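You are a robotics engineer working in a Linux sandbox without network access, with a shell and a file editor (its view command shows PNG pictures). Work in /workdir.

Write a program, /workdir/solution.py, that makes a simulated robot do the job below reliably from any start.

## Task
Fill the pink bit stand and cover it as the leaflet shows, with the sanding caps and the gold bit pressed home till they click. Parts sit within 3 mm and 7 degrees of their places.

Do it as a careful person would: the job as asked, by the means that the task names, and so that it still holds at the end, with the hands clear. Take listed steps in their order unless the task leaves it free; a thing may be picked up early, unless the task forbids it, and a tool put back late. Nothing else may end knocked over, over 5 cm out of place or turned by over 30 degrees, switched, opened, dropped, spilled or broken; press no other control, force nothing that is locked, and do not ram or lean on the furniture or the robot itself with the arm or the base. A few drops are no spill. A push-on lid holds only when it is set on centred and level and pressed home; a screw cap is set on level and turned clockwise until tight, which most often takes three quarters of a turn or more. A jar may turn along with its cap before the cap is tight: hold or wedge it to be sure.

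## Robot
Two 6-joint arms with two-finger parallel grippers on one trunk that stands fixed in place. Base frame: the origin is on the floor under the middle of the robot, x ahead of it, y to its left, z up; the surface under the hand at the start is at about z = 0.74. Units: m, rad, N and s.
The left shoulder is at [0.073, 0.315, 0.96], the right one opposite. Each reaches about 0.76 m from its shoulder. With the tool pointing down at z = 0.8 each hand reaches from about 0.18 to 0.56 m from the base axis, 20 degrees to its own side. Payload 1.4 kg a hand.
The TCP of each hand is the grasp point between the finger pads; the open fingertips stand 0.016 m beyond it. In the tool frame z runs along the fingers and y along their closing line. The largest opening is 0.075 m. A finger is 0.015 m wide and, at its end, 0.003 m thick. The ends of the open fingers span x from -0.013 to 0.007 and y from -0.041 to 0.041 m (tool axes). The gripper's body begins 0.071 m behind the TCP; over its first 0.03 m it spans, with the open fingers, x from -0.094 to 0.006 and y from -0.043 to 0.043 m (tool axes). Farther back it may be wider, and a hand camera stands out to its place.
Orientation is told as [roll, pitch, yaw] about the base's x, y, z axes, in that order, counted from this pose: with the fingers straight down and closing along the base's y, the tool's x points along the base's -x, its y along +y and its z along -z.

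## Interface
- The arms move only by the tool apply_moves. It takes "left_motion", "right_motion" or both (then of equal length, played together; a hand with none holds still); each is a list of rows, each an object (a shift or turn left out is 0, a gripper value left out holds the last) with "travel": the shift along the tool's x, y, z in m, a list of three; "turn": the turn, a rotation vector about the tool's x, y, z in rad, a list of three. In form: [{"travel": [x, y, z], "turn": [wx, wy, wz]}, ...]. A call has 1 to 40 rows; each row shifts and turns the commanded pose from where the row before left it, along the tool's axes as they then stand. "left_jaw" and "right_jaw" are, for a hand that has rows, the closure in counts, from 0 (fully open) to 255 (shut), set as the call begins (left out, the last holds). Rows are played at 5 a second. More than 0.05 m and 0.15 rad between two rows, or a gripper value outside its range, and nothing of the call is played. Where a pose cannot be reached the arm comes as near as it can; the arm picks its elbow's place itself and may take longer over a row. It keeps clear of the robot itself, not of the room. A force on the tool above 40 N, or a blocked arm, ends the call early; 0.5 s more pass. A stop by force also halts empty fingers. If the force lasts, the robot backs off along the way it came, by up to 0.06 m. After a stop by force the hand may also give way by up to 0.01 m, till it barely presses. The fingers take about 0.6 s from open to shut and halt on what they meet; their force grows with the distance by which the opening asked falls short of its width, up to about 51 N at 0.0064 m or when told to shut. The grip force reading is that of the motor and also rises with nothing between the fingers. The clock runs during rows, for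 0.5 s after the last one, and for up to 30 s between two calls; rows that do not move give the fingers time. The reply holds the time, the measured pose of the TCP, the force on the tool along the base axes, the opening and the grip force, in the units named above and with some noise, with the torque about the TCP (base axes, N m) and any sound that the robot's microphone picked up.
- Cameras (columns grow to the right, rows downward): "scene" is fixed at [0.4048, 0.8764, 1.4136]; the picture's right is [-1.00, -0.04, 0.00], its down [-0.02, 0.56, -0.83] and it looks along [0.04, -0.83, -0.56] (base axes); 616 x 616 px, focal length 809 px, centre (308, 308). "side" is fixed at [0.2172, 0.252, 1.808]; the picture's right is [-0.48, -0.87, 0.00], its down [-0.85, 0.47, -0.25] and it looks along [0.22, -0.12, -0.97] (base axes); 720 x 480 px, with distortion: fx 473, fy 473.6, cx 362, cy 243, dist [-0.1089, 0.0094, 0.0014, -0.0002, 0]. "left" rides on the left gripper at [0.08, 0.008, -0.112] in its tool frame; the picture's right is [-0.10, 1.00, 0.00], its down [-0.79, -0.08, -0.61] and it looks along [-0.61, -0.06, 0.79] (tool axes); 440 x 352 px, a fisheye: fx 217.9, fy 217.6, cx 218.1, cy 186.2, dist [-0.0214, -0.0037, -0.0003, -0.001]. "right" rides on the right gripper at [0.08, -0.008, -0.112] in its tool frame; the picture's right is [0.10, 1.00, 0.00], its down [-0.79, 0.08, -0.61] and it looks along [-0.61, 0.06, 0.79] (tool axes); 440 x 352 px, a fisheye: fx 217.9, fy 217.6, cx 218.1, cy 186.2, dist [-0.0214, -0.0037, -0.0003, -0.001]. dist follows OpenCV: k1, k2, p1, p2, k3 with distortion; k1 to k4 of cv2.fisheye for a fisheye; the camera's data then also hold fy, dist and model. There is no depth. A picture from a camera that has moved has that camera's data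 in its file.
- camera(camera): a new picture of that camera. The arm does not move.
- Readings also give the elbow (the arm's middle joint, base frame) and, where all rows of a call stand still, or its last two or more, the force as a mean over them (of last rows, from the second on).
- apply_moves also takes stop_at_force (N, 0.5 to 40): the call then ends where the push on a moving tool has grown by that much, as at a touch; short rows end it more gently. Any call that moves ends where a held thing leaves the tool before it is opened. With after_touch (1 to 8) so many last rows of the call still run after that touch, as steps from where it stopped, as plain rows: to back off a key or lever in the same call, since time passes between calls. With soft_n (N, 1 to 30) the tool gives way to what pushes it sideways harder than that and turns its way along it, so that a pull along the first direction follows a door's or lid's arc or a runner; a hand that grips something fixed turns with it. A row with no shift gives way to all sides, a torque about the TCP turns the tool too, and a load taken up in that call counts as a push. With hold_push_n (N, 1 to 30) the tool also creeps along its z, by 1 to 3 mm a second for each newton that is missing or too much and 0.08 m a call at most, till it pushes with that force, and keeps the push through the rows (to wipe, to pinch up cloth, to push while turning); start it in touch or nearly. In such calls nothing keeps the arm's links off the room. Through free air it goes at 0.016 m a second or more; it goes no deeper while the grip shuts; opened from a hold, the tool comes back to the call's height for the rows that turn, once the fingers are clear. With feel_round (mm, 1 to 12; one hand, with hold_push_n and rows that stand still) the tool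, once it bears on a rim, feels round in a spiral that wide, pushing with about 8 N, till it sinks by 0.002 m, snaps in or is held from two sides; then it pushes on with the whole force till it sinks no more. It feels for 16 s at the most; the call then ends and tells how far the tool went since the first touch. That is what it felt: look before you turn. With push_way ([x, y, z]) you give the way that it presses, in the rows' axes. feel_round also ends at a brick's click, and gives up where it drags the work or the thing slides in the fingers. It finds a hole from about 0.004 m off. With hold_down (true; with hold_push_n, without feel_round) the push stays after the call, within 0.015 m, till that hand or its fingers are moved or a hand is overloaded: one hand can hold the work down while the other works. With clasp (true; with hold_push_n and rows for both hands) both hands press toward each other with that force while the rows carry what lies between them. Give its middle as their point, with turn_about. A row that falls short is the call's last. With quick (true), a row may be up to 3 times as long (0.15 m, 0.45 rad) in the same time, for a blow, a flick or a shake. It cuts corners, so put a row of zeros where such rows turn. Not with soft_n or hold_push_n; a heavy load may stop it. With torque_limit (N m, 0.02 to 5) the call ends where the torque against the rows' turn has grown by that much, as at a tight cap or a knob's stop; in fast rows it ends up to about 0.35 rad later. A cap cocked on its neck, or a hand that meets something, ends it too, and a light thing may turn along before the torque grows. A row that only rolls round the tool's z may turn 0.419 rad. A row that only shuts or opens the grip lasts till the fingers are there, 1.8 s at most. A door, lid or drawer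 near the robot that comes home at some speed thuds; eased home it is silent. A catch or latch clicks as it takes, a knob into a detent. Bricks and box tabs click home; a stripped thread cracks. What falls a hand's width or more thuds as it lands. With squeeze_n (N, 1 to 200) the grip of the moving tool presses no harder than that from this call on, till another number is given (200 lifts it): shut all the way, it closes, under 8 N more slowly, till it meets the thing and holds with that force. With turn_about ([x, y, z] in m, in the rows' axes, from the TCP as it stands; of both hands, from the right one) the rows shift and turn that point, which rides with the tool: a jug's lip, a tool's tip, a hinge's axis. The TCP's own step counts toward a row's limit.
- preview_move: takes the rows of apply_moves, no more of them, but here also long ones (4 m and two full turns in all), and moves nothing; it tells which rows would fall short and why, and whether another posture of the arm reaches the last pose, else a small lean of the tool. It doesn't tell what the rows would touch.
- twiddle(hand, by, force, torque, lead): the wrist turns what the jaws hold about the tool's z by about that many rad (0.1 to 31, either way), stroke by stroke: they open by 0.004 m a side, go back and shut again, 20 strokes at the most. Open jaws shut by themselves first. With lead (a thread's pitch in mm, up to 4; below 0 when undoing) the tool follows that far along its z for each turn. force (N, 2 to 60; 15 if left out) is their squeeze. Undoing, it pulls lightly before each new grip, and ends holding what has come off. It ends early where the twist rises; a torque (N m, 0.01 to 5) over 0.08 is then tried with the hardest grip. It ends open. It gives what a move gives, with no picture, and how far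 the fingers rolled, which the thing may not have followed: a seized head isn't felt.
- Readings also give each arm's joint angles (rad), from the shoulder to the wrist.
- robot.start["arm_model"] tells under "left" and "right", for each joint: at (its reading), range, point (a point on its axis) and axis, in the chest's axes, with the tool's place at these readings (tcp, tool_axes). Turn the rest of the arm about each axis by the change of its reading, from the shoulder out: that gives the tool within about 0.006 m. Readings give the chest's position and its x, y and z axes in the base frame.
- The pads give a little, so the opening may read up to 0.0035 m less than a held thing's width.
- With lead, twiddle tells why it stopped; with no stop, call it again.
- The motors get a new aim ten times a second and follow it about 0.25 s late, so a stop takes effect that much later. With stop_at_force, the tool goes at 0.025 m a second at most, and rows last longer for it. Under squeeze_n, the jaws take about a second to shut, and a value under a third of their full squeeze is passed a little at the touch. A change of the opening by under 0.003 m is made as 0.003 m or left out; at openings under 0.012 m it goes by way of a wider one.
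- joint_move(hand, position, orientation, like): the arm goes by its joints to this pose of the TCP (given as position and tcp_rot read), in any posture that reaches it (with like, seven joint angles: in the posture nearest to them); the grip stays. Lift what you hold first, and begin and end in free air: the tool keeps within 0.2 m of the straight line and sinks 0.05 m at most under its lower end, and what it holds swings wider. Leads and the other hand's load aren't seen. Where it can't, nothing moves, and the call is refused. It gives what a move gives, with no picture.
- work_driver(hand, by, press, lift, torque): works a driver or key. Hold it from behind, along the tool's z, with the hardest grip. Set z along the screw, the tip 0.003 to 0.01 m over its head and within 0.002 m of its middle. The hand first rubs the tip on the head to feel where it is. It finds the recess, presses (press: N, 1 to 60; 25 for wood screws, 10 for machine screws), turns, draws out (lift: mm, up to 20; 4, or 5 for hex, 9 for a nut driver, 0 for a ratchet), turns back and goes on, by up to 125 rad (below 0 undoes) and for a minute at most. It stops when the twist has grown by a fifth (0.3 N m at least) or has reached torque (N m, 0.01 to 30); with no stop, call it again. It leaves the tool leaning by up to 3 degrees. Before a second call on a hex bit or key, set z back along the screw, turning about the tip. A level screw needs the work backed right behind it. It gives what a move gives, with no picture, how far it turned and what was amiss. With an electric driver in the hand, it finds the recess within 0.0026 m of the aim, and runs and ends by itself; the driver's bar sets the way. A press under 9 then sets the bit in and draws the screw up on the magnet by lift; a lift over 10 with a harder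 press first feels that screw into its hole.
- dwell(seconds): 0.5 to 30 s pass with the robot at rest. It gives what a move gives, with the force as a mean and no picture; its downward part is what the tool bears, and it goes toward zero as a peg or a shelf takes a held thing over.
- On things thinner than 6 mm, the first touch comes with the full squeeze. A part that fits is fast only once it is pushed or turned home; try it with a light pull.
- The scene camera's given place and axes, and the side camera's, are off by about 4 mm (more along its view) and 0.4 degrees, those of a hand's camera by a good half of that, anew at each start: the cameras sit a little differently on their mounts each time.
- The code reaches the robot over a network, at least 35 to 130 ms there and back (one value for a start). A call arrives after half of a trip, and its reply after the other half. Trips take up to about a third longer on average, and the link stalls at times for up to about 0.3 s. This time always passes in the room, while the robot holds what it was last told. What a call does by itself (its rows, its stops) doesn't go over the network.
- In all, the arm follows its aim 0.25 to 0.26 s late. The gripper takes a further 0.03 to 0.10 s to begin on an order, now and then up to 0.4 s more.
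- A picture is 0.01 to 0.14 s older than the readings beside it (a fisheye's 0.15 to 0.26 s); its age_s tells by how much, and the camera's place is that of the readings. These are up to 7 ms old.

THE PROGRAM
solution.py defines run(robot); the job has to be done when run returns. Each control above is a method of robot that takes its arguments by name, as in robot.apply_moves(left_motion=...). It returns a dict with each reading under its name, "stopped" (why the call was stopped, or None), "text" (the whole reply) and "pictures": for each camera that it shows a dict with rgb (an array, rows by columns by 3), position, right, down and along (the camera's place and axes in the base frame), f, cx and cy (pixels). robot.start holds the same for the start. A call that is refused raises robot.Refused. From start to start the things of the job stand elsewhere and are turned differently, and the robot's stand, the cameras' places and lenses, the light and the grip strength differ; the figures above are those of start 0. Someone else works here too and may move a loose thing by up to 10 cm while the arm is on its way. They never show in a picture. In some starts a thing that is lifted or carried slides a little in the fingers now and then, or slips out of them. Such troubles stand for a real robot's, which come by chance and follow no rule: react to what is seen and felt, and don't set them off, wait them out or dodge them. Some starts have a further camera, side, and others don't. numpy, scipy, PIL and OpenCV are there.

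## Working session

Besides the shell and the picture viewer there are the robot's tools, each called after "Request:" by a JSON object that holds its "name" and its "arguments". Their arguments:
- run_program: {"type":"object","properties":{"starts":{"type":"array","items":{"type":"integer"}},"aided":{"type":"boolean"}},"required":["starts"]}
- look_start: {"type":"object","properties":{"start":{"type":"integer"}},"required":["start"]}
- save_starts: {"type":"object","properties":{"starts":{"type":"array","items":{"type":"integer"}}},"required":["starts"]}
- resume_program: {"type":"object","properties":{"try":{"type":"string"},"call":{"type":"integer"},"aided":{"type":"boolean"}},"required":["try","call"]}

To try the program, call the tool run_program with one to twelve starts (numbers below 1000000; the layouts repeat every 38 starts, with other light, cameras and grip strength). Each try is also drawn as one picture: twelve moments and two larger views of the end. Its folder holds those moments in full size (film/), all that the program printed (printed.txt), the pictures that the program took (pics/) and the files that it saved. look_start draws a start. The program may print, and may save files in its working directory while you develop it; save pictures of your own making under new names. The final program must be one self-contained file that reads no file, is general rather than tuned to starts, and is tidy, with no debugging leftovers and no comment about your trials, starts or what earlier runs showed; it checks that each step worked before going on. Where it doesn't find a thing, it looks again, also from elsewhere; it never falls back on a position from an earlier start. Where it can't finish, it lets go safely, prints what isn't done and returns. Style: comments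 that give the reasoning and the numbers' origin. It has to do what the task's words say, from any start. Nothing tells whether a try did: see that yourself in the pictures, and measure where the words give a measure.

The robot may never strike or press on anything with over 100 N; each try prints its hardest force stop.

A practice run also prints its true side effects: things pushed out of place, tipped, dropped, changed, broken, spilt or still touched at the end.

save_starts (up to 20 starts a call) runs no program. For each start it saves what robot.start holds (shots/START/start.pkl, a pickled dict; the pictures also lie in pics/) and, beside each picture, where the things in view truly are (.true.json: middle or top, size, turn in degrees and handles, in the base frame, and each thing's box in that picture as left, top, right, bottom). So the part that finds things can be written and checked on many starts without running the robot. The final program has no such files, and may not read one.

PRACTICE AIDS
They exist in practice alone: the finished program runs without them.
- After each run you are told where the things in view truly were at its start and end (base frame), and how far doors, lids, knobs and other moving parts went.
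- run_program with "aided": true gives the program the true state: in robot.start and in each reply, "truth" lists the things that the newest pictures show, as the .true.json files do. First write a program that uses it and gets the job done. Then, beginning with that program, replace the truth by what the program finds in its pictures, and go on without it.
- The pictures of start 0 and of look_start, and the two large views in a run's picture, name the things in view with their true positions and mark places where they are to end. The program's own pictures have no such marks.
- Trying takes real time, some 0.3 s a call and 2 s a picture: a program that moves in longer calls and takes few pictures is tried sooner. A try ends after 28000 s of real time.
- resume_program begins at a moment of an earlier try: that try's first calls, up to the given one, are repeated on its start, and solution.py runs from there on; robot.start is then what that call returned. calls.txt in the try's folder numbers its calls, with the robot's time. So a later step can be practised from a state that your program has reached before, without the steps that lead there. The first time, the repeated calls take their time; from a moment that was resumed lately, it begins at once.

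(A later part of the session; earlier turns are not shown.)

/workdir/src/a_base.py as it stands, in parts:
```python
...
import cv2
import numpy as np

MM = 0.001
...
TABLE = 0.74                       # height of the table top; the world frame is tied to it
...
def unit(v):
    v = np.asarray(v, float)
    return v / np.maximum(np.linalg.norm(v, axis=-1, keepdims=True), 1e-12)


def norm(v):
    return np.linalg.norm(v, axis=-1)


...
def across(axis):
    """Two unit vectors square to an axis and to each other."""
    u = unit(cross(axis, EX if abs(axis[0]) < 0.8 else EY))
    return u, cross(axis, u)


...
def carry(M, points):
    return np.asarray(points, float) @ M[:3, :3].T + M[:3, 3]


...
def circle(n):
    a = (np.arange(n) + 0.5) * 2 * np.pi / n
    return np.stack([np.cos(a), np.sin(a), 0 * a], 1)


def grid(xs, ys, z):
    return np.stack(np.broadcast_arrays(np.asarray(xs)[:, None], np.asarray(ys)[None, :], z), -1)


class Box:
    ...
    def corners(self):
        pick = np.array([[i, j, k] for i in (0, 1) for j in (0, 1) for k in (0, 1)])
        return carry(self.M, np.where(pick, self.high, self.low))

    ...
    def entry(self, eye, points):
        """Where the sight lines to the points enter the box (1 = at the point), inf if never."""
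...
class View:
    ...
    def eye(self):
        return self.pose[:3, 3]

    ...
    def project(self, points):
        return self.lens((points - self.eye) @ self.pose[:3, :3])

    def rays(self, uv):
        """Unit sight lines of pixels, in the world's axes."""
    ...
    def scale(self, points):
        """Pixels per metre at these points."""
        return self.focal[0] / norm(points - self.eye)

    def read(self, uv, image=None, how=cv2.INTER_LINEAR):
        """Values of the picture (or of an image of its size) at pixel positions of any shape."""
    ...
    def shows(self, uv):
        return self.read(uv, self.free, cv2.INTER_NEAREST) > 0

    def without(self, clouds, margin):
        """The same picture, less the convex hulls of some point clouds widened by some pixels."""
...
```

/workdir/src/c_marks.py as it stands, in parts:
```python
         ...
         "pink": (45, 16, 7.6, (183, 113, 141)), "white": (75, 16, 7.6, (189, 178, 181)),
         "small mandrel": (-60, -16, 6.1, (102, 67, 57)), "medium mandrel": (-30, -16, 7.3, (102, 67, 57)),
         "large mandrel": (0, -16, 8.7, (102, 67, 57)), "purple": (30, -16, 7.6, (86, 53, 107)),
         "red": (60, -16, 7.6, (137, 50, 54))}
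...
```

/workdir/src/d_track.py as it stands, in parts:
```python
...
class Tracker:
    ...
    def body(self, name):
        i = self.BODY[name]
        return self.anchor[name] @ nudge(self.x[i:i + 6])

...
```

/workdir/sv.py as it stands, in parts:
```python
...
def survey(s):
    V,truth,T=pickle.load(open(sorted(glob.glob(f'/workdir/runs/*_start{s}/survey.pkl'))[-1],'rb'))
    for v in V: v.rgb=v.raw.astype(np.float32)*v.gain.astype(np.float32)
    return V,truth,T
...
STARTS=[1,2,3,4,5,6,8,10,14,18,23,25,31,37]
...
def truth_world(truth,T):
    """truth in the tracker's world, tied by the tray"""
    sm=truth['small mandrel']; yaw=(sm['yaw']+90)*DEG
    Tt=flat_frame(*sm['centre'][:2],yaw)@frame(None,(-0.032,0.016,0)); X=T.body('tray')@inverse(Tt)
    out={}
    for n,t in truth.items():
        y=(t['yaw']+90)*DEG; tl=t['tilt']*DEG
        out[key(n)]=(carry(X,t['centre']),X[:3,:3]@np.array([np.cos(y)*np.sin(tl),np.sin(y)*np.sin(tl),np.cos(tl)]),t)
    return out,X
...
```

View /workdir/view/a.png

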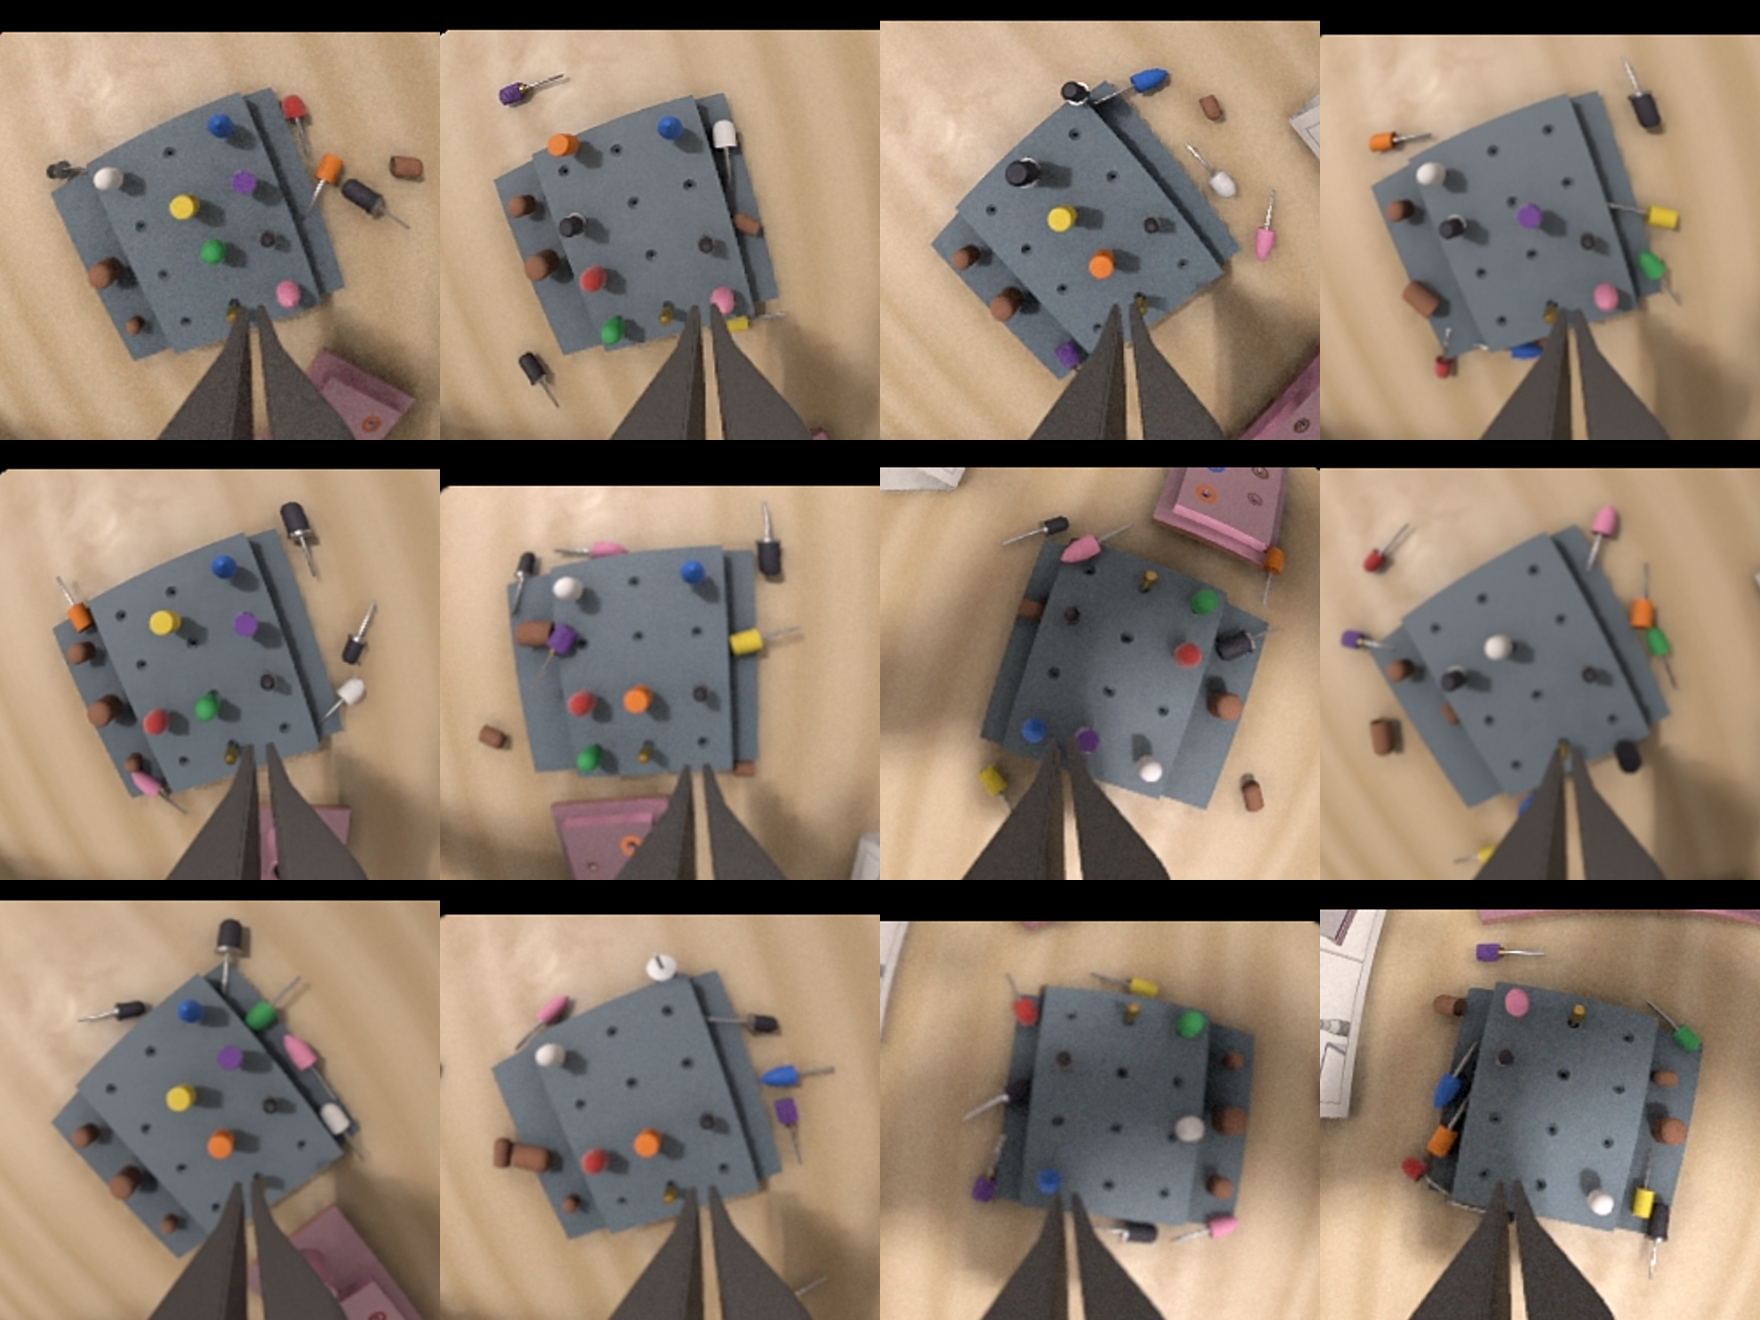

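```bash
cd /workdir; cat > col1.py <<'E'
from sv import *
G=dict(orange=(190,85,25),blue=(25,55,135),green=(35,105,45),yellow=(185,155,25),pink=(185,95,135),white=(185,180,178),purple=(70,30,100),red=(140,25,30),mandrel=(30,28,30),cap=(100,58,42),gold=(110,80,25))
S={k:[] for k in list(G)+['wood','tray','stand']}
for s in STARTS:
    V,truth,T=survey(s); tw,X=truth_world(truth,T); tb=[b.at(T.body('tray')) for b in TRAY_BOXES]; VV=V[:7]+[V[9]]
    def samp(p,r):
        out=[]
        for v in VV:
            u,w=across(unit(p-v.eye)); P=p+np.r_[[[0,0,0]],circle(6)*r]@np.array([u,w,0*u]); uv=v.project(P)
            ok=v.shows(uv)&np.all([b.entry(v.eye,P)>1 for b in tb],0)
            if v.scale(p)>0.85: out.append(v.read(uv[ok]))
        return np.concatenate(out+[np.zeros((0,3))])
    H=[]
    for n,(c,a,t) in tw.items():
        k=n.split()[-1]
        if k not in G: continue
        off=0 if k=='cap' else 0.0125; best=None
        for sg in ((1,) if t['tilt']<45 else (1,-1)):
            p=c+off*a*(sg,sg,1); x=samp(p,0.0015 if 'small' in n else 0.003)
            if len(x) and (best is None or norm(np.median(x,0)-G[k])<best[0]): best=norm(np.median(x,0)-G[k]),x
        if best: S[k].append(best[1])
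    S['gold'].append(samp(carry(T.body('tray'),(0,-0.048,0.039)),0.0015))
    for v in VV:
        P=carry(T.body('tray'),grid(np.arange(-.1,.13,.011),[-.11,-.095,.095,.11],0).reshape(-1,3)); uv=v.project(P); S['wood'].append(v.read(uv[v.shows(uv)]))
        P=carry(T.body('tray'),np.r_[grid([-.016,.016],[-.032,0,.032],0.02).reshape(-1,3),grid([-.049,.049],[-.06,-.02,.02,.06],0.013).reshape(-1,3)]); uv=v.project(P); S['tray'].append(v.read(uv[v.shows(uv)]))
        P=carry(T.body('stand'),grid(np.arange(-.08,.08,.015),[-.037,0,.037],0.014).reshape(-1,3)); uv=v.project(P); S['stand'].append(v.read(uv[v.shows(uv)]))
im=np.full((900,1700,3),255,np.uint8)
for k,x in S.items():
    x=np.concatenate(x); L=np.log(x+8); f=np.stack([L[:,0]-L[:,1],L[:,2]-L[:,1],np.log(x.mean(1)+8)],1)
    print(k,len(x),np.median(x,0).round(),np.median(f,0),(np.percentile(f,84,0)-np.percentile(f,16,0))/2)
    for c,p in zip(x[::max(1,len(x)//900)],f[::max(1,len(x)//900)]):
        col=tuple(float(v) for v in np.clip(c[::-1],0,235)); cv2.circle(im,(int(420+p[0]*280),int(400-p[1]*280)),2,col,-1); cv2.circle(im,(int(1280+(p[0]-p[1])*200),int(900-(p[2]-2.5)*290)),2,col,-1)
cv2.imwrite('view/a.png',im)
E
python col1.py
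```

```text
orange 701 [171.  82.  29.] [ 0.69 -0.9   4.62] [0.05 0.15 0.35]
blue 726 [ 34.  61. 121.] [-0.52  0.63  4.39] [0.09 0.04 0.32]
green 706 [ 44. 103.  53.] [-0.81 -0.61  4.32] [0.08 0.05 0.3 ]
yellow 663 [165. 136.  40.] [ 0.18 -1.15  4.8 ] [0.02 0.12 0.35]
pink 712 [158.  89. 109.] [0.55 0.19 4.84] [0.05 0.04 0.35]
white 691 [171. 160. 154.] [ 0.07 -0.04  5.13] [0.02 0.02 0.32]
purple 724 [63. 40. 78.] [0.41 0.62 4.23] [0.06 0.12 0.35]
red 669 [124.  38.  36.] [ 1.1  -0.05  4.32] [0.11 0.04 0.28]
mandrel 2198 [34. 31. 33.] [0.08 0.06 3.71] [0.04 0.05 0.36]
cap 1410 [97. 62. 47.] [ 0.41 -0.26  4.34] [0.02 0.03 0.33]
gold 736 [89. 63. 24.] [ 0.28 -0.78  4.2 ] [0.07 0.16 0.19]
wood 7891 [161. 131.  99.] [ 0.19 -0.26  4.93] [0.03 0.04 0.31]
tray 1542 [72. 77. 80.] [-0.07  0.05  4.44] [0.03 0.03 0.33]
stand 1648 [114.  82.  84.] [0.3  0.05 4.63] [0.09 0.07 0.18]
```

View /workdir/view/a.png

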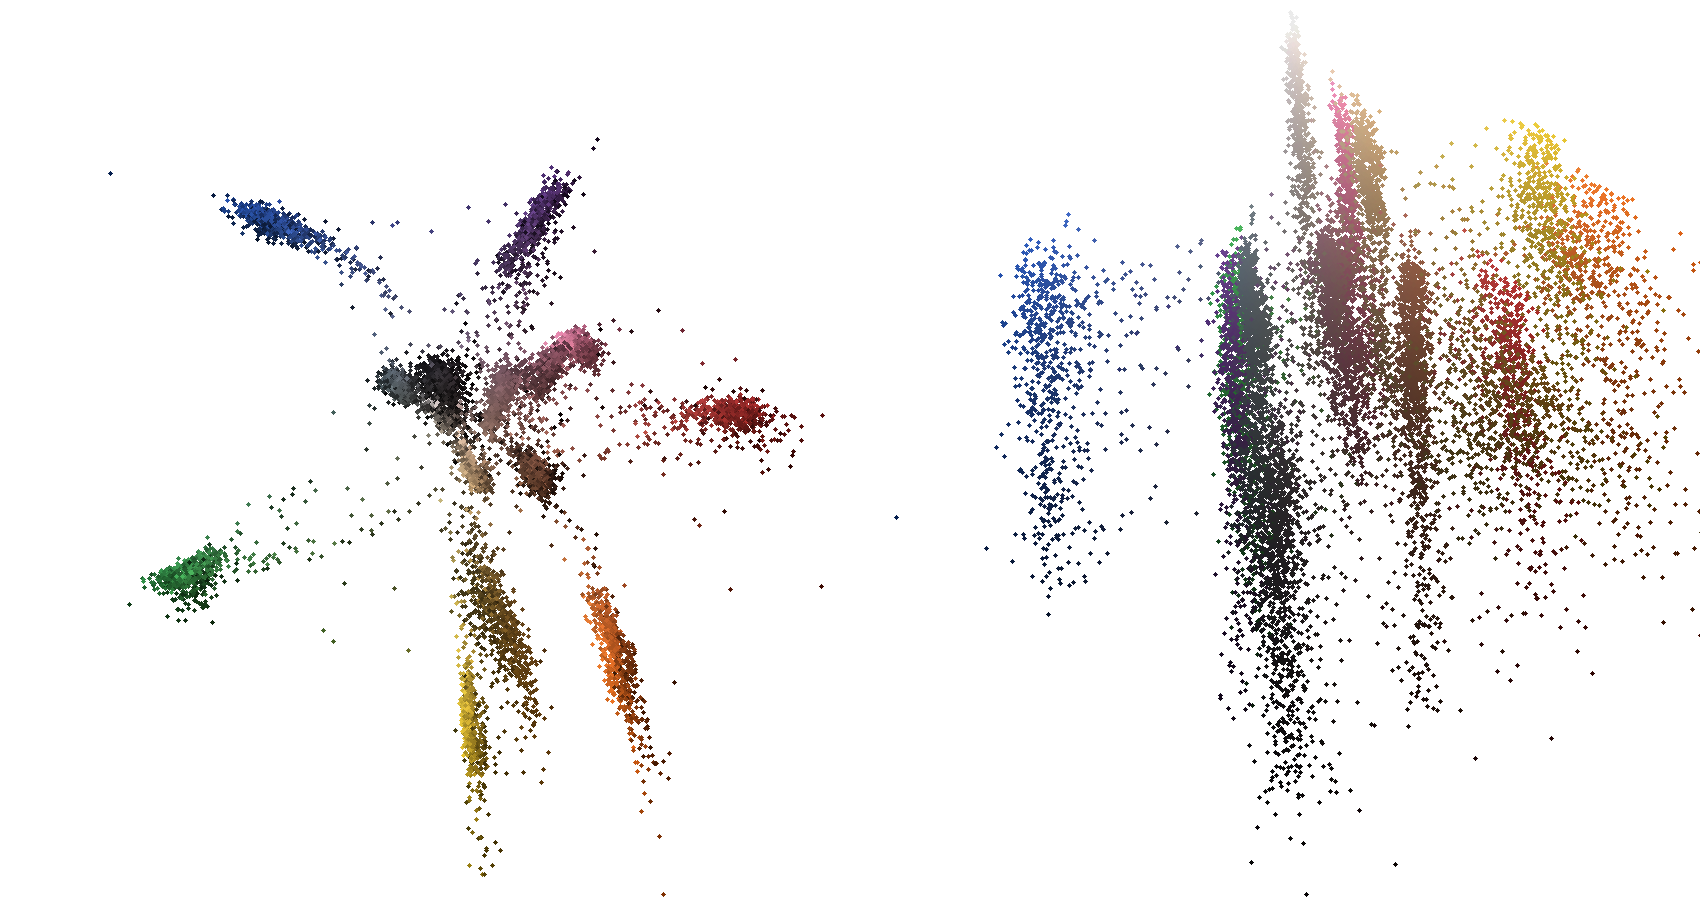

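```bash
cd /workdir; cat > src/g_parts.py <<'E'
from f_rig import *


# ---------------------------------------------------------------- colours
# Medians from balanced pictures. The first five are what the parts are seen against.

PALETTE = {"wood": (161, 131, 99), "tray": (72, 77, 80), "shade": (38, 40, 40), "stand": (118, 85, 90),
           "stand's side": (112, 68, 76), "orange": (171, 82, 29), "blue": (34, 61, 121), "green": (44, 103, 53),
           "yellow": (165, 136, 40), "pink": (158, 89, 109), "white": (171, 160, 154), "purple": (63, 40, 78),
           "red": (124, 38, 36), "gold": (89, 63, 24), "mandrel": (34, 31, 33), "cap": (97, 62, 47)}
COLOURS = list(PALETTE)
BACKGROUNDS = 5


def hue_and_light(rgb):
    """Two log ratios, which shading leaves alone, and the log brightness. The 8 tames dark noise."""
    r, g, b = np.moveaxis(np.log(np.asarray(rgb, np.float32) + 8), -1, 0)
    return r - g + 1j * (b - g), np.log(np.mean(rgb, -1, dtype=np.float32) + 8)


def colour_chances(rgb):
    """For each pixel the chance of each colour of the palette; the rest is for none of them."""
    hue, light = (a[..., None] for a in hue_and_light(rgb))
    centre, level = hue_and_light(list(PALETTE.values()))
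    off = (hue - centre) * np.conj(centre) / np.abs(centre)
    # Noise is some 2 grey levels; gloss and blur mostly make a colour paler, not different.
    sideways = 0.025 + 2 * np.exp(-light) + 0.05 * np.abs(centre)
    paler = sideways + 0.12 * np.abs(centre)
    misfit = (off.real / paler) ** 2 + (off.imag / sideways) ** 2 + ((light - level) / 0.42) ** 2
    likely = (1 + misfit / 8) ** -6 / (sideways * paler)
    return likely / (likely.sum(-1, keepdims=True) + 0.5)


# ---------------------------------------------------------------- the small parts

SHANK, SHANK_RADIUS = 25 * MM, 1.2 * MM
OUTLINE_POINTS, OUTLINE_STEPS = 24, 46


def outlines(profile):
    """A head's silhouette at each angle between its axis and the sight line, as complex numbers (real
    part toward the top): evenly spaced points and their outward normals."""
    table = []
    for slant in np.linspace(0, np.pi / 2, OUTLINE_STEPS):
        ring = circle(32)[:, :2] * (np.cos(slant), 1)
        points = np.concatenate([ring * r + (z * np.sin(slant), 0) for z, r in profile])
        hull = cv2.convexHull(points.astype(np.float32))[:, 0] @ np.array([1, 1j])
        hull = np.r_[hull, hull[:1]]
        way = np.r_[0, np.cumsum(np.abs(np.diff(hull)))]
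        at = np.arange(OUTLINE_POINTS) * way[-1] / OUTLINE_POINTS
        before, here, after = (np.interp((at + d) % way[-1], way, hull) for d in (-0.7 * MM, 0, 0.7 * MM))
        table.append((here, -1j * (after - before) / np.abs(after - before)))
    return np.array(table, np.complex64)


class Part:
    """A bit or a cap. Its place is that of its head's middle, and its axis runs from foot to top."""

    def __init__(self, name, profile):
        self.name, self.colour = name, name.split()[-1]
        self.is_cap = self.colour == "cap"
        self.profile = np.array(profile) * MM          # rows of height over the foot, and radius
        self.length, self.radius = self.profile.max(0)
        self.middle = (self.profile[0, 0] + self.length) / 2
        self.outlines = outlines(self.profile - (self.middle, 0))
        # Balls along the axis that fill it: offsets from the middle, and radii.
        z = np.linspace(self.profile[0, 0] + 0.6 * self.radius, self.length - 0.7 * self.radius, 4)
        shank = [] if self.is_cap else [(s, SHANK_RADIUS) for s in np.arange(SHANK_RADIUS, SHANK, 4 * MM)]
        self.beads = np.r_[np.c_[z, np.interp(z, *self.profile.T)], np.reshape(shank, (-1, 2))] - (self.middle, 0)
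        self.centre = self.axis = None

    def point(self, height):
        return self.centre + (height - self.middle) * self.axis

    def balls(self):
        return np.c_[self.centre + self.beads[:, :1] * self.axis, self.beads[:, 1]]


def make_parts():
    """Profiles in mm, measured from close pictures. The order is the leaflet's."""
    drum = [(25, 6), (42, 6)]
    bullet = [(25, 6), (34, 6), (40, 4.7), (44, 2.9), (47, 0.8)]
    dome = [(25, 6), (37, 6), (40.3, 4.6), (42, 2)]
    profiles = {"orange": drum, "blue": bullet, "green": dome, "yellow": drum, "pink": bullet, "white": dome,
                "small mandrel": [(27.5, 3.3), (36, 3.3), (39, 1.8)],
                "medium mandrel": [(27.5, 4.7), (39.5, 4.7), (43, 2.6)],
                "large mandrel": [(27.5, 6.2), (44, 6.2), (48, 3.5)],
                "small cap": [(0, 5), (12, 5), (15, 2.8)],
                "medium cap": [(0, 6.5), (15, 6.5), (19, 3.5)],
                "large cap": [(0, 8), (19, 8), (24, 4.3)],
                "purple": [(29, 6), (43, 6)],
                "red": [(24.5, 6.5), (34.5, 6.5), (38.7, 5.2), (41, 2.5)],
                "gold": [(25, 3.3), (38, 3.3), (40, 2)]}
    return {name: Part(name, profile) for name, profile in profiles.items()}


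def first_hit(boxes, eye, points):
    """How far along the sight lines to the points the nearest box is met (1 = at the point)."""
    return np.min([np.full(points.shape[:-1], np.inf)] + [box.entry(eye, points) for box in boxes], 0)


def colour_peaks(views, boxes, colours, low, high, count):
    """For each colour, the places between two corners at which the views agree on a small patch of it."""
    step = 2.5 * MM
    cells = np.stack(np.meshgrid(*(np.arange(a, b, step) for a, b in zip(low, high)), indexing="ij"), -1)
    cells = cells.astype(np.float32)
    votes = np.zeros((len(colours),) + cells.shape[:3], np.float32)
    weight = np.zeros(cells.shape[:3], np.float32)
    for view in views:
        if "colours" not in view.shared:
            chances = colour_chances(cv2.GaussianBlur(view.rgb, (0, 0), 0.7))
            view.shared["colours"] = np.where(chances.max(-1) > 0.4, chances.argmax(-1), 255).astype(np.uint8)
        near = [box for box in boxes if view.shows(view.project(box.corners())).any()]
        pixels = view.eye + view.rays(np.stack(np.indices(view.free.shape)[::-1], -1))
        depth = np.where(view.free, np.minimum(first_hit(near, view.eye, pixels), 9), 0).astype(np.float32)
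        uv, distance = view.project(cells), norm(cells - view.eye.astype(np.float32))
        w = (distance < view.read(uv, depth, cv2.INTER_NEAREST)) * np.minimum(0.2 / distance, 1.2) ** 2
        seen = view.read(uv, view.shared["colours"], cv2.INTER_NEAREST)
        weight += w
        for k, colour in enumerate(colours):
            votes[k] += w * (seen == COLOURS.index(colour))
    peaks = {}
    for colour, v in zip(colours, votes):
        share = v / (weight + 0.5)
        # A head stands out from what is round it; a wall of the same colour does not.
        score = ndimage.gaussian_filter(share, 0.9) - ndimage.gaussian_filter(share, (4, 4, 0))
        top = np.argwhere((score == ndimage.maximum_filter(score, 7)) & (score > 0.1))
        top = top[np.argsort(-score[tuple(top.T)])][:count]
        peaks[colour] = [(score[tuple(i)], cells[tuple(i)].astype(float)) for i in top]
    return peaks


class Patches:
    """What some views show round one point, each redrawn as by a plain camera that looks straight at
    it. Places in a patch are complex numbers."""
    HALF, PITCH = 64, 0.7 * MM

    def __init__(self, views, point, colour, boxes, most=6):
        steps = np.arange(-self.HALF, self.HALF + 1) * self.PITCH
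        near = slice(self.HALF - 14, self.HALF + 15)
        found = []
        for view in views:
            if not view.shows(view.project(point + 8 * MM * np.r_[np.eye(3), -np.eye(3)])).any():
                continue
            sight, distance = unit(point - view.eye), norm(point - view.eye)
            axes = np.array([*across(sight), sight])
            plane = point + steps[None, :, None] * axes[0] + steps[:, None, None] * axes[1]
            uv = view.project(plane)
            close = [box for box in boxes if box.distance(point) < 0.08]
            depth = np.minimum(first_hit(close, view.eye, plane), 9) * distance * view.shows(uv)
            worth = np.mean(depth[near, near] > distance - 3 * MM) * min(0.17 / distance, 1.2) ** 2
            found.append((worth, view, axes, distance, uv, depth))
        found = [f for f in sorted(found, key=lambda f: -f[0])[:most] if f[0] > 0.02]
        self.views = [f[1] for f in found]
        self.axes = np.reshape([f[2] for f in found], (-1, 3, 3))
        self.eyes = np.reshape([view.eye for view in self.views], (-1, 3))
        distance = np.array([f[3] for f in found])
        self.focal, self.weight = distance / self.PITCH, np.minimum(0.17 / distance, 1.2) ** 2
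        self.origin = self.HALF + 1j * (self.HALF + len(steps) * np.arange(len(found)))
        if found:
            rgb = np.concatenate([f[1].read(f[4], how=cv2.INTER_CUBIC) for f in found]).clip(0)
            depth = np.concatenate([f[5] for f in found]).astype(np.float32)
            chances = colour_chances(cv2.GaussianBlur(rgb, (0, 0), 0.6))
            # Another part's colour may lie in front of this one, so it tells less against it.
            own = chances[..., COLOURS.index(colour)]
            evidence = 1.3 * own - 0.3 - 0.7 * chances[..., :BACKGROUNDS].sum(-1)
            self.head = np.dstack([cv2.GaussianBlur(evidence.astype(np.float32), (0, 0), 0.8), depth])
            self.shank = np.dstack([np.log(rgb + 20), depth])

    def project(self, points):
        """Places and depths of points (..., 3) in all patches (..., patches)."""
        c = np.einsum("vij,...j->...vi", self.axes, points) - np.einsum("vij,vj->vi", self.axes, self.eyes)
        return self.origin + self.focal * (c[..., 0] + 1j * c[..., 1]) / c[..., 2], c[..., 2]

    def read(self, image, places):
        uv = np.ascontiguousarray(places, np.complex64).view(np.float32).reshape(len(places), -1, 2)
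        return cv2.remap(image, uv, None, cv2.INTER_LINEAR).reshape(places.shape + (-1,))

    def judge(self, part, centres, axes):
        """For each pose: the head's contrast summed over the views, the shank's (for a cap: its
        mouth's), and how much of the head's outline is in sight."""
        at, depth = self.project(centres)
        run = self.project(centres + MM * axes)[0] - at + 1e-9
        scale = self.focal / depth
        sine, along = np.minimum(np.abs(run) / (MM * scale), 1), scale * run / np.abs(run)
        table = part.outlines[np.round(np.arcsin(sine) / (np.pi / 2) * (OUTLINE_STEPS - 1)).astype(int)]
        rim, normal = (table[:, :, k] * along[..., None].astype(np.complex64) for k in (0, 1))
        offsets = np.array([-2.2, -0.8, 0.8, 2.2], np.float32) * np.float32(MM)
        got = self.read(self.head, (at[..., None] + rim)[..., None] + normal[..., None] * offsets)
        shows = got[..., 1:3, 1] > depth[..., None, None] - 0.6 * part.radius
        shows = shows[..., 0] & shows[..., 1]
        contrast = (got[..., 0] @ np.array([0.2, 0.3, -0.3, -0.2], np.float32) - 0.3) * shows
        head, visible = contrast.mean(2) @ self.weight, shows.mean(2) @ self.weight

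        if part.is_cap:              # the open end is dark where it shows, and the closed one is not
            ends = np.array([0, part.middle, part.length]) - part.middle
            place, deep = self.project(centres[:, None] + ends[:, None] * axes[:, None])
            got = self.read(self.shank, place)
            facing = (deep[:, 2] - deep[:, 0]) / part.length
            light, shows = got[..., :3].mean(-1), got[..., 3] > deep - 0.6 * part.radius
            darker = np.where(facing > 0, light[:, 2] - light[:, 0], light[:, 0] - light[:, 2])
            sense = np.clip(darker / 0.5 - 0.4, -0.4, 1) * np.sign(facing) * (np.abs(facing) > 0.35)
            return head, 0.3 * (sense * shows[:, 0] * shows[:, 2]) @ self.weight, visible

        # A shank mirrors the room and has no colour of its own: it is a line unlike both its sides.
        heights = np.arange(2, 23, 4) * MM - part.middle
        place, deep = self.project(centres[:, None] + heights[:, None] * axes[:, None])
        got = self.read(self.shank, place[..., None] + 1j * along[:, None, :, None] * np.array([-2.4, 0, 2.4]) * MM)
        sides = [np.abs(got[..., 1, :3] - got[..., k, :3]) @ np.ones(3, np.float32) / 3 for k in (0, 2)]
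        shows = (got[..., 1, 3] > deep - MM) & (got[..., 0, 3] > 0) & (got[..., 2, 3] > 0)
        shows &= np.abs(heights)[:, None] * sine[:, None] > -table[:, None, :, 0].real.min(-1) + 1.5 * MM
        line = np.tanh(np.minimum(*sides) / 0.25) - 0.2
        return head, ((line * shows).mean(1) * sine) @ self.weight, visible


def sunk(part, centres, axes, boxes):
    """How deep each pose lies in the table or a box; an upright bit's shank may be in a hole."""
    beads = centres[:, None] + part.beads[:, :1] * axes[:, None]
    clear = beads[..., 2] - TABLE
    in_hole = (axes[:, 2:] > 0.9) & (part.beads[:, 1] == SHANK_RADIUS)
    for box in boxes:
        clear = np.minimum(clear, np.where(in_hole, 1, box.distance(beads)))
    return np.maximum(part.beads[:, 1] - clear, 0).max(1)


class Fit:
    """The best pose of a part in some patches, found by breeding: the best poses of each round have
    children that differ from them by less and less. doubt(centres, axes) is what speaks against them."""
    RANDOM = np.random.default_rng(0)

    def __init__(self, part, patches, centre, axis, shift, turn, doubt):
        self.centre, self.axis, self.score, self.quality, self.line, self.visible = centre, axis, -1, 0, 0, 0
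        if not patches.views:
            return
        random, wide = self.RANDOM, turn > 0.5
        centres, axes = np.array([centre]), np.array([axis])
        rounds = 11 if wide else 8
        for k, (ds, dt) in enumerate(zip(np.geomspace(shift, 0.12 * MM, rounds), np.geomspace(turn, 0.012, rounds))):
            n = 900 if k == 0 else 360
            parent = np.arange(n) % len(centres)
            size = random.uniform(0.3, 1.3, (n, 1))
            new = unit(axes[parent] + size * dt * random.normal(size=(n, 3)))
            if wide and k < 7:                           # a head alone hardly tells its ends apart
                new[random.random(n) < 0.3] *= -1
            centres = np.r_[centres, centres[parent] + size * ds * random.normal(size=(n, 3))]
            axes = np.r_[axes, new]
            head, line, visible = patches.judge(part, centres, axes)
            score = head + 0.6 * line - doubt(centres, axes)
            best = np.argsort(-score)[:max(40 - 4 * k, 6)]
            centres, axes = centres[best], axes[best]
        i = best[0]
        self.centre, self.axis, self.score, self.visible = centres[0], axes[0], score[i], visible[i]
        self.quality, self.line = head[i] / (visible[i] + 0.1) + 0.3, line[i]
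E
sed -i 's/^import numpy as np$/import numpy as np\nfrom scipy import ndimage/' src/a_base.py
cat > det1.py <<'E'
from sv import *
from g_parts import *
import time
def boxes_of(T): return [b.at(T.body('tray')) for b in TRAY_BOXES]+[b.at(T.body('stand')) for b in STAND_BOXES+[CUP_BOX]]
def true_heads(part,tw):
    if part.name not in tw: return None
    c,a,t=tw[part.name]; off=part.middle-part.length/2
    return [(c+off*a*(sg,sg,1),a*(sg,sg,1)) for sg in (1,-1)]
if __name__=='__main__':
  parts=make_parts()
  for s in map(int,sys.argv[1:]):
    V,truth,T=survey(s); tw,X=truth_world(truth,T); B=boxes_of(T); t0=time.time()
    V=[v.without([carry(T.body('stand'),h+circle(12)*0.009) for h in HOLES.values()],0) for v in V]
    pk=colour_peaks(V,B,COLOURS[5:],(0.25,-0.5,TABLE+0.003),(0.72,0.55,0.79),6); print(s,'vote',round(time.time()-t0,1))
    for col,ps in pk.items():
        row=[]
        for sc,p in ps:
            m=[n for n,q in parts.items() if q.colour==col and n in tw and min(norm(h-p) for h,_ in true_heads(q,tw))<0.011]
            row.append(f'{sc:.2f}'+('*' if m else ''))
        print('  ',col,*row,end=';')
    print()
E
python det1.py 1 2 3 4 5 6 8 10 14 18 23 25 31 37
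```

```text
1 vote 6.0
   orange 0.60* 0.28 0.12 0.11;   blue 0.62 0.12;   green 0.64* 0.13 0.11;   yellow 0.63* 0.17 0.12;   pink 0.55* 0.15 0.14;   white 0.59* 0.46 0.43 0.43 0.39 0.38;   purple 0.65* 0.31 0.25 0.23 0.22 0.21;   red 0.66* 0.15 0.11 0.11;   gold 0.53 0.29 0.15;   mandrel 0.68* 0.61* 0.57 0.56* 0.39 0.33;   cap 0.67* 0.64* 0.50 0.49 0.49 0.44;
2 vote 5.7
   orange 0.56* 0.15 0.15 0.15 0.10;   blue 0.61* 0.10 0.10;   green 0.63* 0.13;   yellow 0.65* 0.12;   pink 0.44* 0.26 0.24 0.23 0.19 0.18;   white 0.60* 0.36 0.34 0.33 0.30 0.28;   purple 0.63* 0.33 0.32 0.31 0.27 0.24;   red 0.62* 0.18 0.15;   gold 0.54 0.22 0.13;   mandrel 0.58* 0.58* 0.50* 0.33 0.31 0.30;   cap 0.69* 0.58 0.56 0.52* 0.40 0.38;
3 vote 5.6
   orange 0.64* 0.15 0.13 0.10 0.10;   blue 0.59*;   green 0.65*;   yellow 0.60* 0.18 0.14;   pink 0.31* 0.19 0.17 0.15 0.15 0.14;   white 0.59* 0.38 0.32 0.31 0.31 0.30;   purple 0.60* 0.24 0.21 0.21 0.20 0.20;   red 0.67*;   gold 0.51 0.37 0.31 0.13;   mandrel 0.66* 0.59* 0.56* 0.36 0.33 0.33;   cap 0.64* 0.57 0.56* 0.55 0.43 0.41;
4 vote 5.6
   orange 0.65* 0.16;   blue 0.62* 0.17 0.15 0.11 0.10;   green 0.64* 0.29 0.14 0.13 0.13;   yellow 0.64* 0.14;   pink 0.51* 0.15 0.15 0.14 0.12 0.12;   white 0.61* 0.39 0.34 0.32 0.28 0.28;   purple 0.64* 0.27 0.24 0.23 0.21 0.20;   red 0.62* 0.16 0.13 0.12 0.12;   gold 0.52 0.16 0.12;   mandrel 0.63* 0.58* 0.50* 0.34 0.29 0.25;   cap 0.65* 0.63* 0.59 0.43 0.39 0.39;
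5 vote 5.5
   orange 0.61* 0.11;   blue 0.63* 0.18 0.16;   green 0.58* 0.13 0.11;   yellow 0.61* 0.13 0.12 0.12 0.12 0.10;   pink 0.39* 0.25 0.11;   white 0.63* 0.37 0.33 0.31 0.30 0.30;   purple 0.66* 0.35 0.33 0.28 0.27 0.26;   red 0.68* 0.16 0.15 0.10;   gold 0.48 0.29 0.12 0.12;   mandrel 0.67* 0.57* 0.51* 0.49 0.48 0.35;   cap 0.66* 0.61* 0.54 0.54 0.46 0.45;
6 vote 5.6
   orange 0.63* 0.14 0.14 0.10;   blue 0.61*;   green 0.65*;   yellow 0.67*;   pink 0.65* 0.22 0.22 0.21 0.18 0.14;   white 0.62* 0.37 0.33 0.30 0.30 0.29;   purple 0.65* 0.29 0.28 0.28 0.24 0.24;   red 0.69*;   gold 0.53 0.19;   mandrel 0.60* 0.58* 0.56* 0.35 0.35 0.34;   cap 0.68* 0.64* 0.59 0.40 0.36 0.35;
8 vote 5.5
   orange 0.65*;   blue 0.60* 0.10;   green 0.65*;   yellow 0.60* 0.14 0.13;   pink 0.58* 0.17 0.13 0.11;   white 0.61* 0.35 0.32 0.30 0.30 0.27;   purple 0.63* 0.26 0.25 0.24 0.24 0.23;   red 0.68*;   gold 0.51 0.22 0.21 0.15;   mandrel 0.59* 0.57* 0.40* 0.36 0.35 0.35;   cap 0.59* 0.57* 0.52 0.50 0.42 0.35;
10 vote 5.5
   orange 0.62* 0.24 0.19 0.14;   blue 0.61*;   green 0.64* 0.10;   yellow 0.57* 0.24 0.13 0.12 0.11 0.10;   pink 0.42* 0.15 0.13;   white 0.62* 0.40 0.35 0.34 0.33 0.32;   purple 0.62* 0.30 0.29 0.28 0.27 0.27;   red 0.68*;   gold 0.49 0.26 0.22 0.16;   mandrel 0.57* 0.55* 0.54* 0.37 0.34 0.34;   cap 0.63* 0.57 0.55* 0.37 0.36 0.35;
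14 vote 5.6
   orange 0.59* 0.14 0.14 0.14;   blue 0.62* 0.22 0.17 0.11;   green 0.56* 0.15 0.14 0.12 0.11 0.10;   yellow 0.62* 0.20 0.16 0.16 0.15;   pink 0.49* 0.30 0.20 0.17 0.13 0.12;   white 0.61* 0.41 0.39 0.38 0.29 0.29;   purple 0.64* 0.27 0.27 0.25 0.24 0.24;   red 0.59* 0.17 0.16 0.10;   gold 0.46 0.24 0.23 0.18 0.12 0.10;   mandrel 0.61* 0.59* 0.48 0.40* 0.37 0.35;   cap 0.64* 0.63* 0.51 0.50 0.39 0.38;
18 vote 6.2
   orange 0.66*;   blue 0.61* 0.11;   green 0.51* 0.16 0.16;   yellow 0.65* 0.12;   pink 0.57* 0.17 0.15 0.13 0.11 0.10;   white 0.54* 0.39 0.35 0.35 0.33 0.31;   purple 0.63* 0.27 0.26 0.26 0.25 0.24;   red 0.68* 0.18 0.14 0.11;   gold 0.56 0.23;   mandrel 0.63* 0.55* 0.50* 0.34 0.32 0.32;   cap 0.69* 0.65* 0.58 0.56 0.44 0.40;
23 vote 5.7
   orange 0.65*;   blue 0.60* 0.13 0.13 0.13;   green 0.59* 0.16 0.16 0.16;   yellow 0.60* 0.23 0.17;   pink 0.64* 0.21 0.19 0.17 0.15 0.15;   white 0.61* 0.53 0.36 0.32 0.30 0.30;   purple 0.60* 0.29 0.25 0.24 0.23 0.23;   red 0.68*;   gold 0.51 0.34 0.21 0.11;   mandrel 0.53* 0.45* 0.29 0.29 0.29 0.28;   cap 0.69* 0.53* 0.51 0.45 0.45 0.44;
25 vote 5.7
   orange 0.66*;   blue 0.61* 0.20 0.12 0.12;   green 0.64*;   yellow 0.56* 0.17 0.15 0.12;   pink 0.65* 0.18 0.11;   white 0.63* 0.39 0.31 0.31 0.31 0.31;   purple 0.65* 0.38 0.32 0.31 0.30 0.29;   red 0.57* 0.18 0.18 0.16 0.13;   gold 0.57 0.25 0.22;   mandrel 0.64* 0.62* 0.61* 0.52* 0.34 0.33;   cap 0.68* 0.64* 0.60 0.58 0.47 0.44;
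31 vote 5.8
   orange 0.62* 0.18 0.15 0.11;   blue 0.62* 0.14 0.12;   green 0.64*;   yellow 0.58* 0.21 0.11;   pink 0.51* 0.15 0.13;   white 0.64* 0.40 0.38 0.29 0.28 0.27;   purple 0.56* 0.25 0.24 0.24 0.24 0.23;   red 0.58* 0.12 0.12 0.11;   gold 0.52 0.33 0.29 0.27 0.14 0.12;   mandrel 0.60* 0.48* 0.46* 0.36 0.35 0.35;   cap 0.68* 0.66* 0.58 0.57 0.49 0.42;
37 vote 6.0
   orange 0.59* 0.14 0.12;   blue 0.60* 0.14 0.14 0.11;   green 0.63* 0.20 0.14;   yellow 0.65* 0.14 0.11;   pink 0.43* 0.18 0.16 0.15 0.14 0.14;   white 0.62* 0.38 0.34 0.31 0.31 0.31;   purple 0.68* 0.31 0.30 0.26 0.23 0.23;   red 0.55* 0.16 0.13;   gold 0.51 0.21 0.17 0.12;   mandrel 0.59* 0.54* 0.53* 0.31 0.31 0.31;   cap 0.67* 0.58 0.51* 0.41 0.37 0.37;
```

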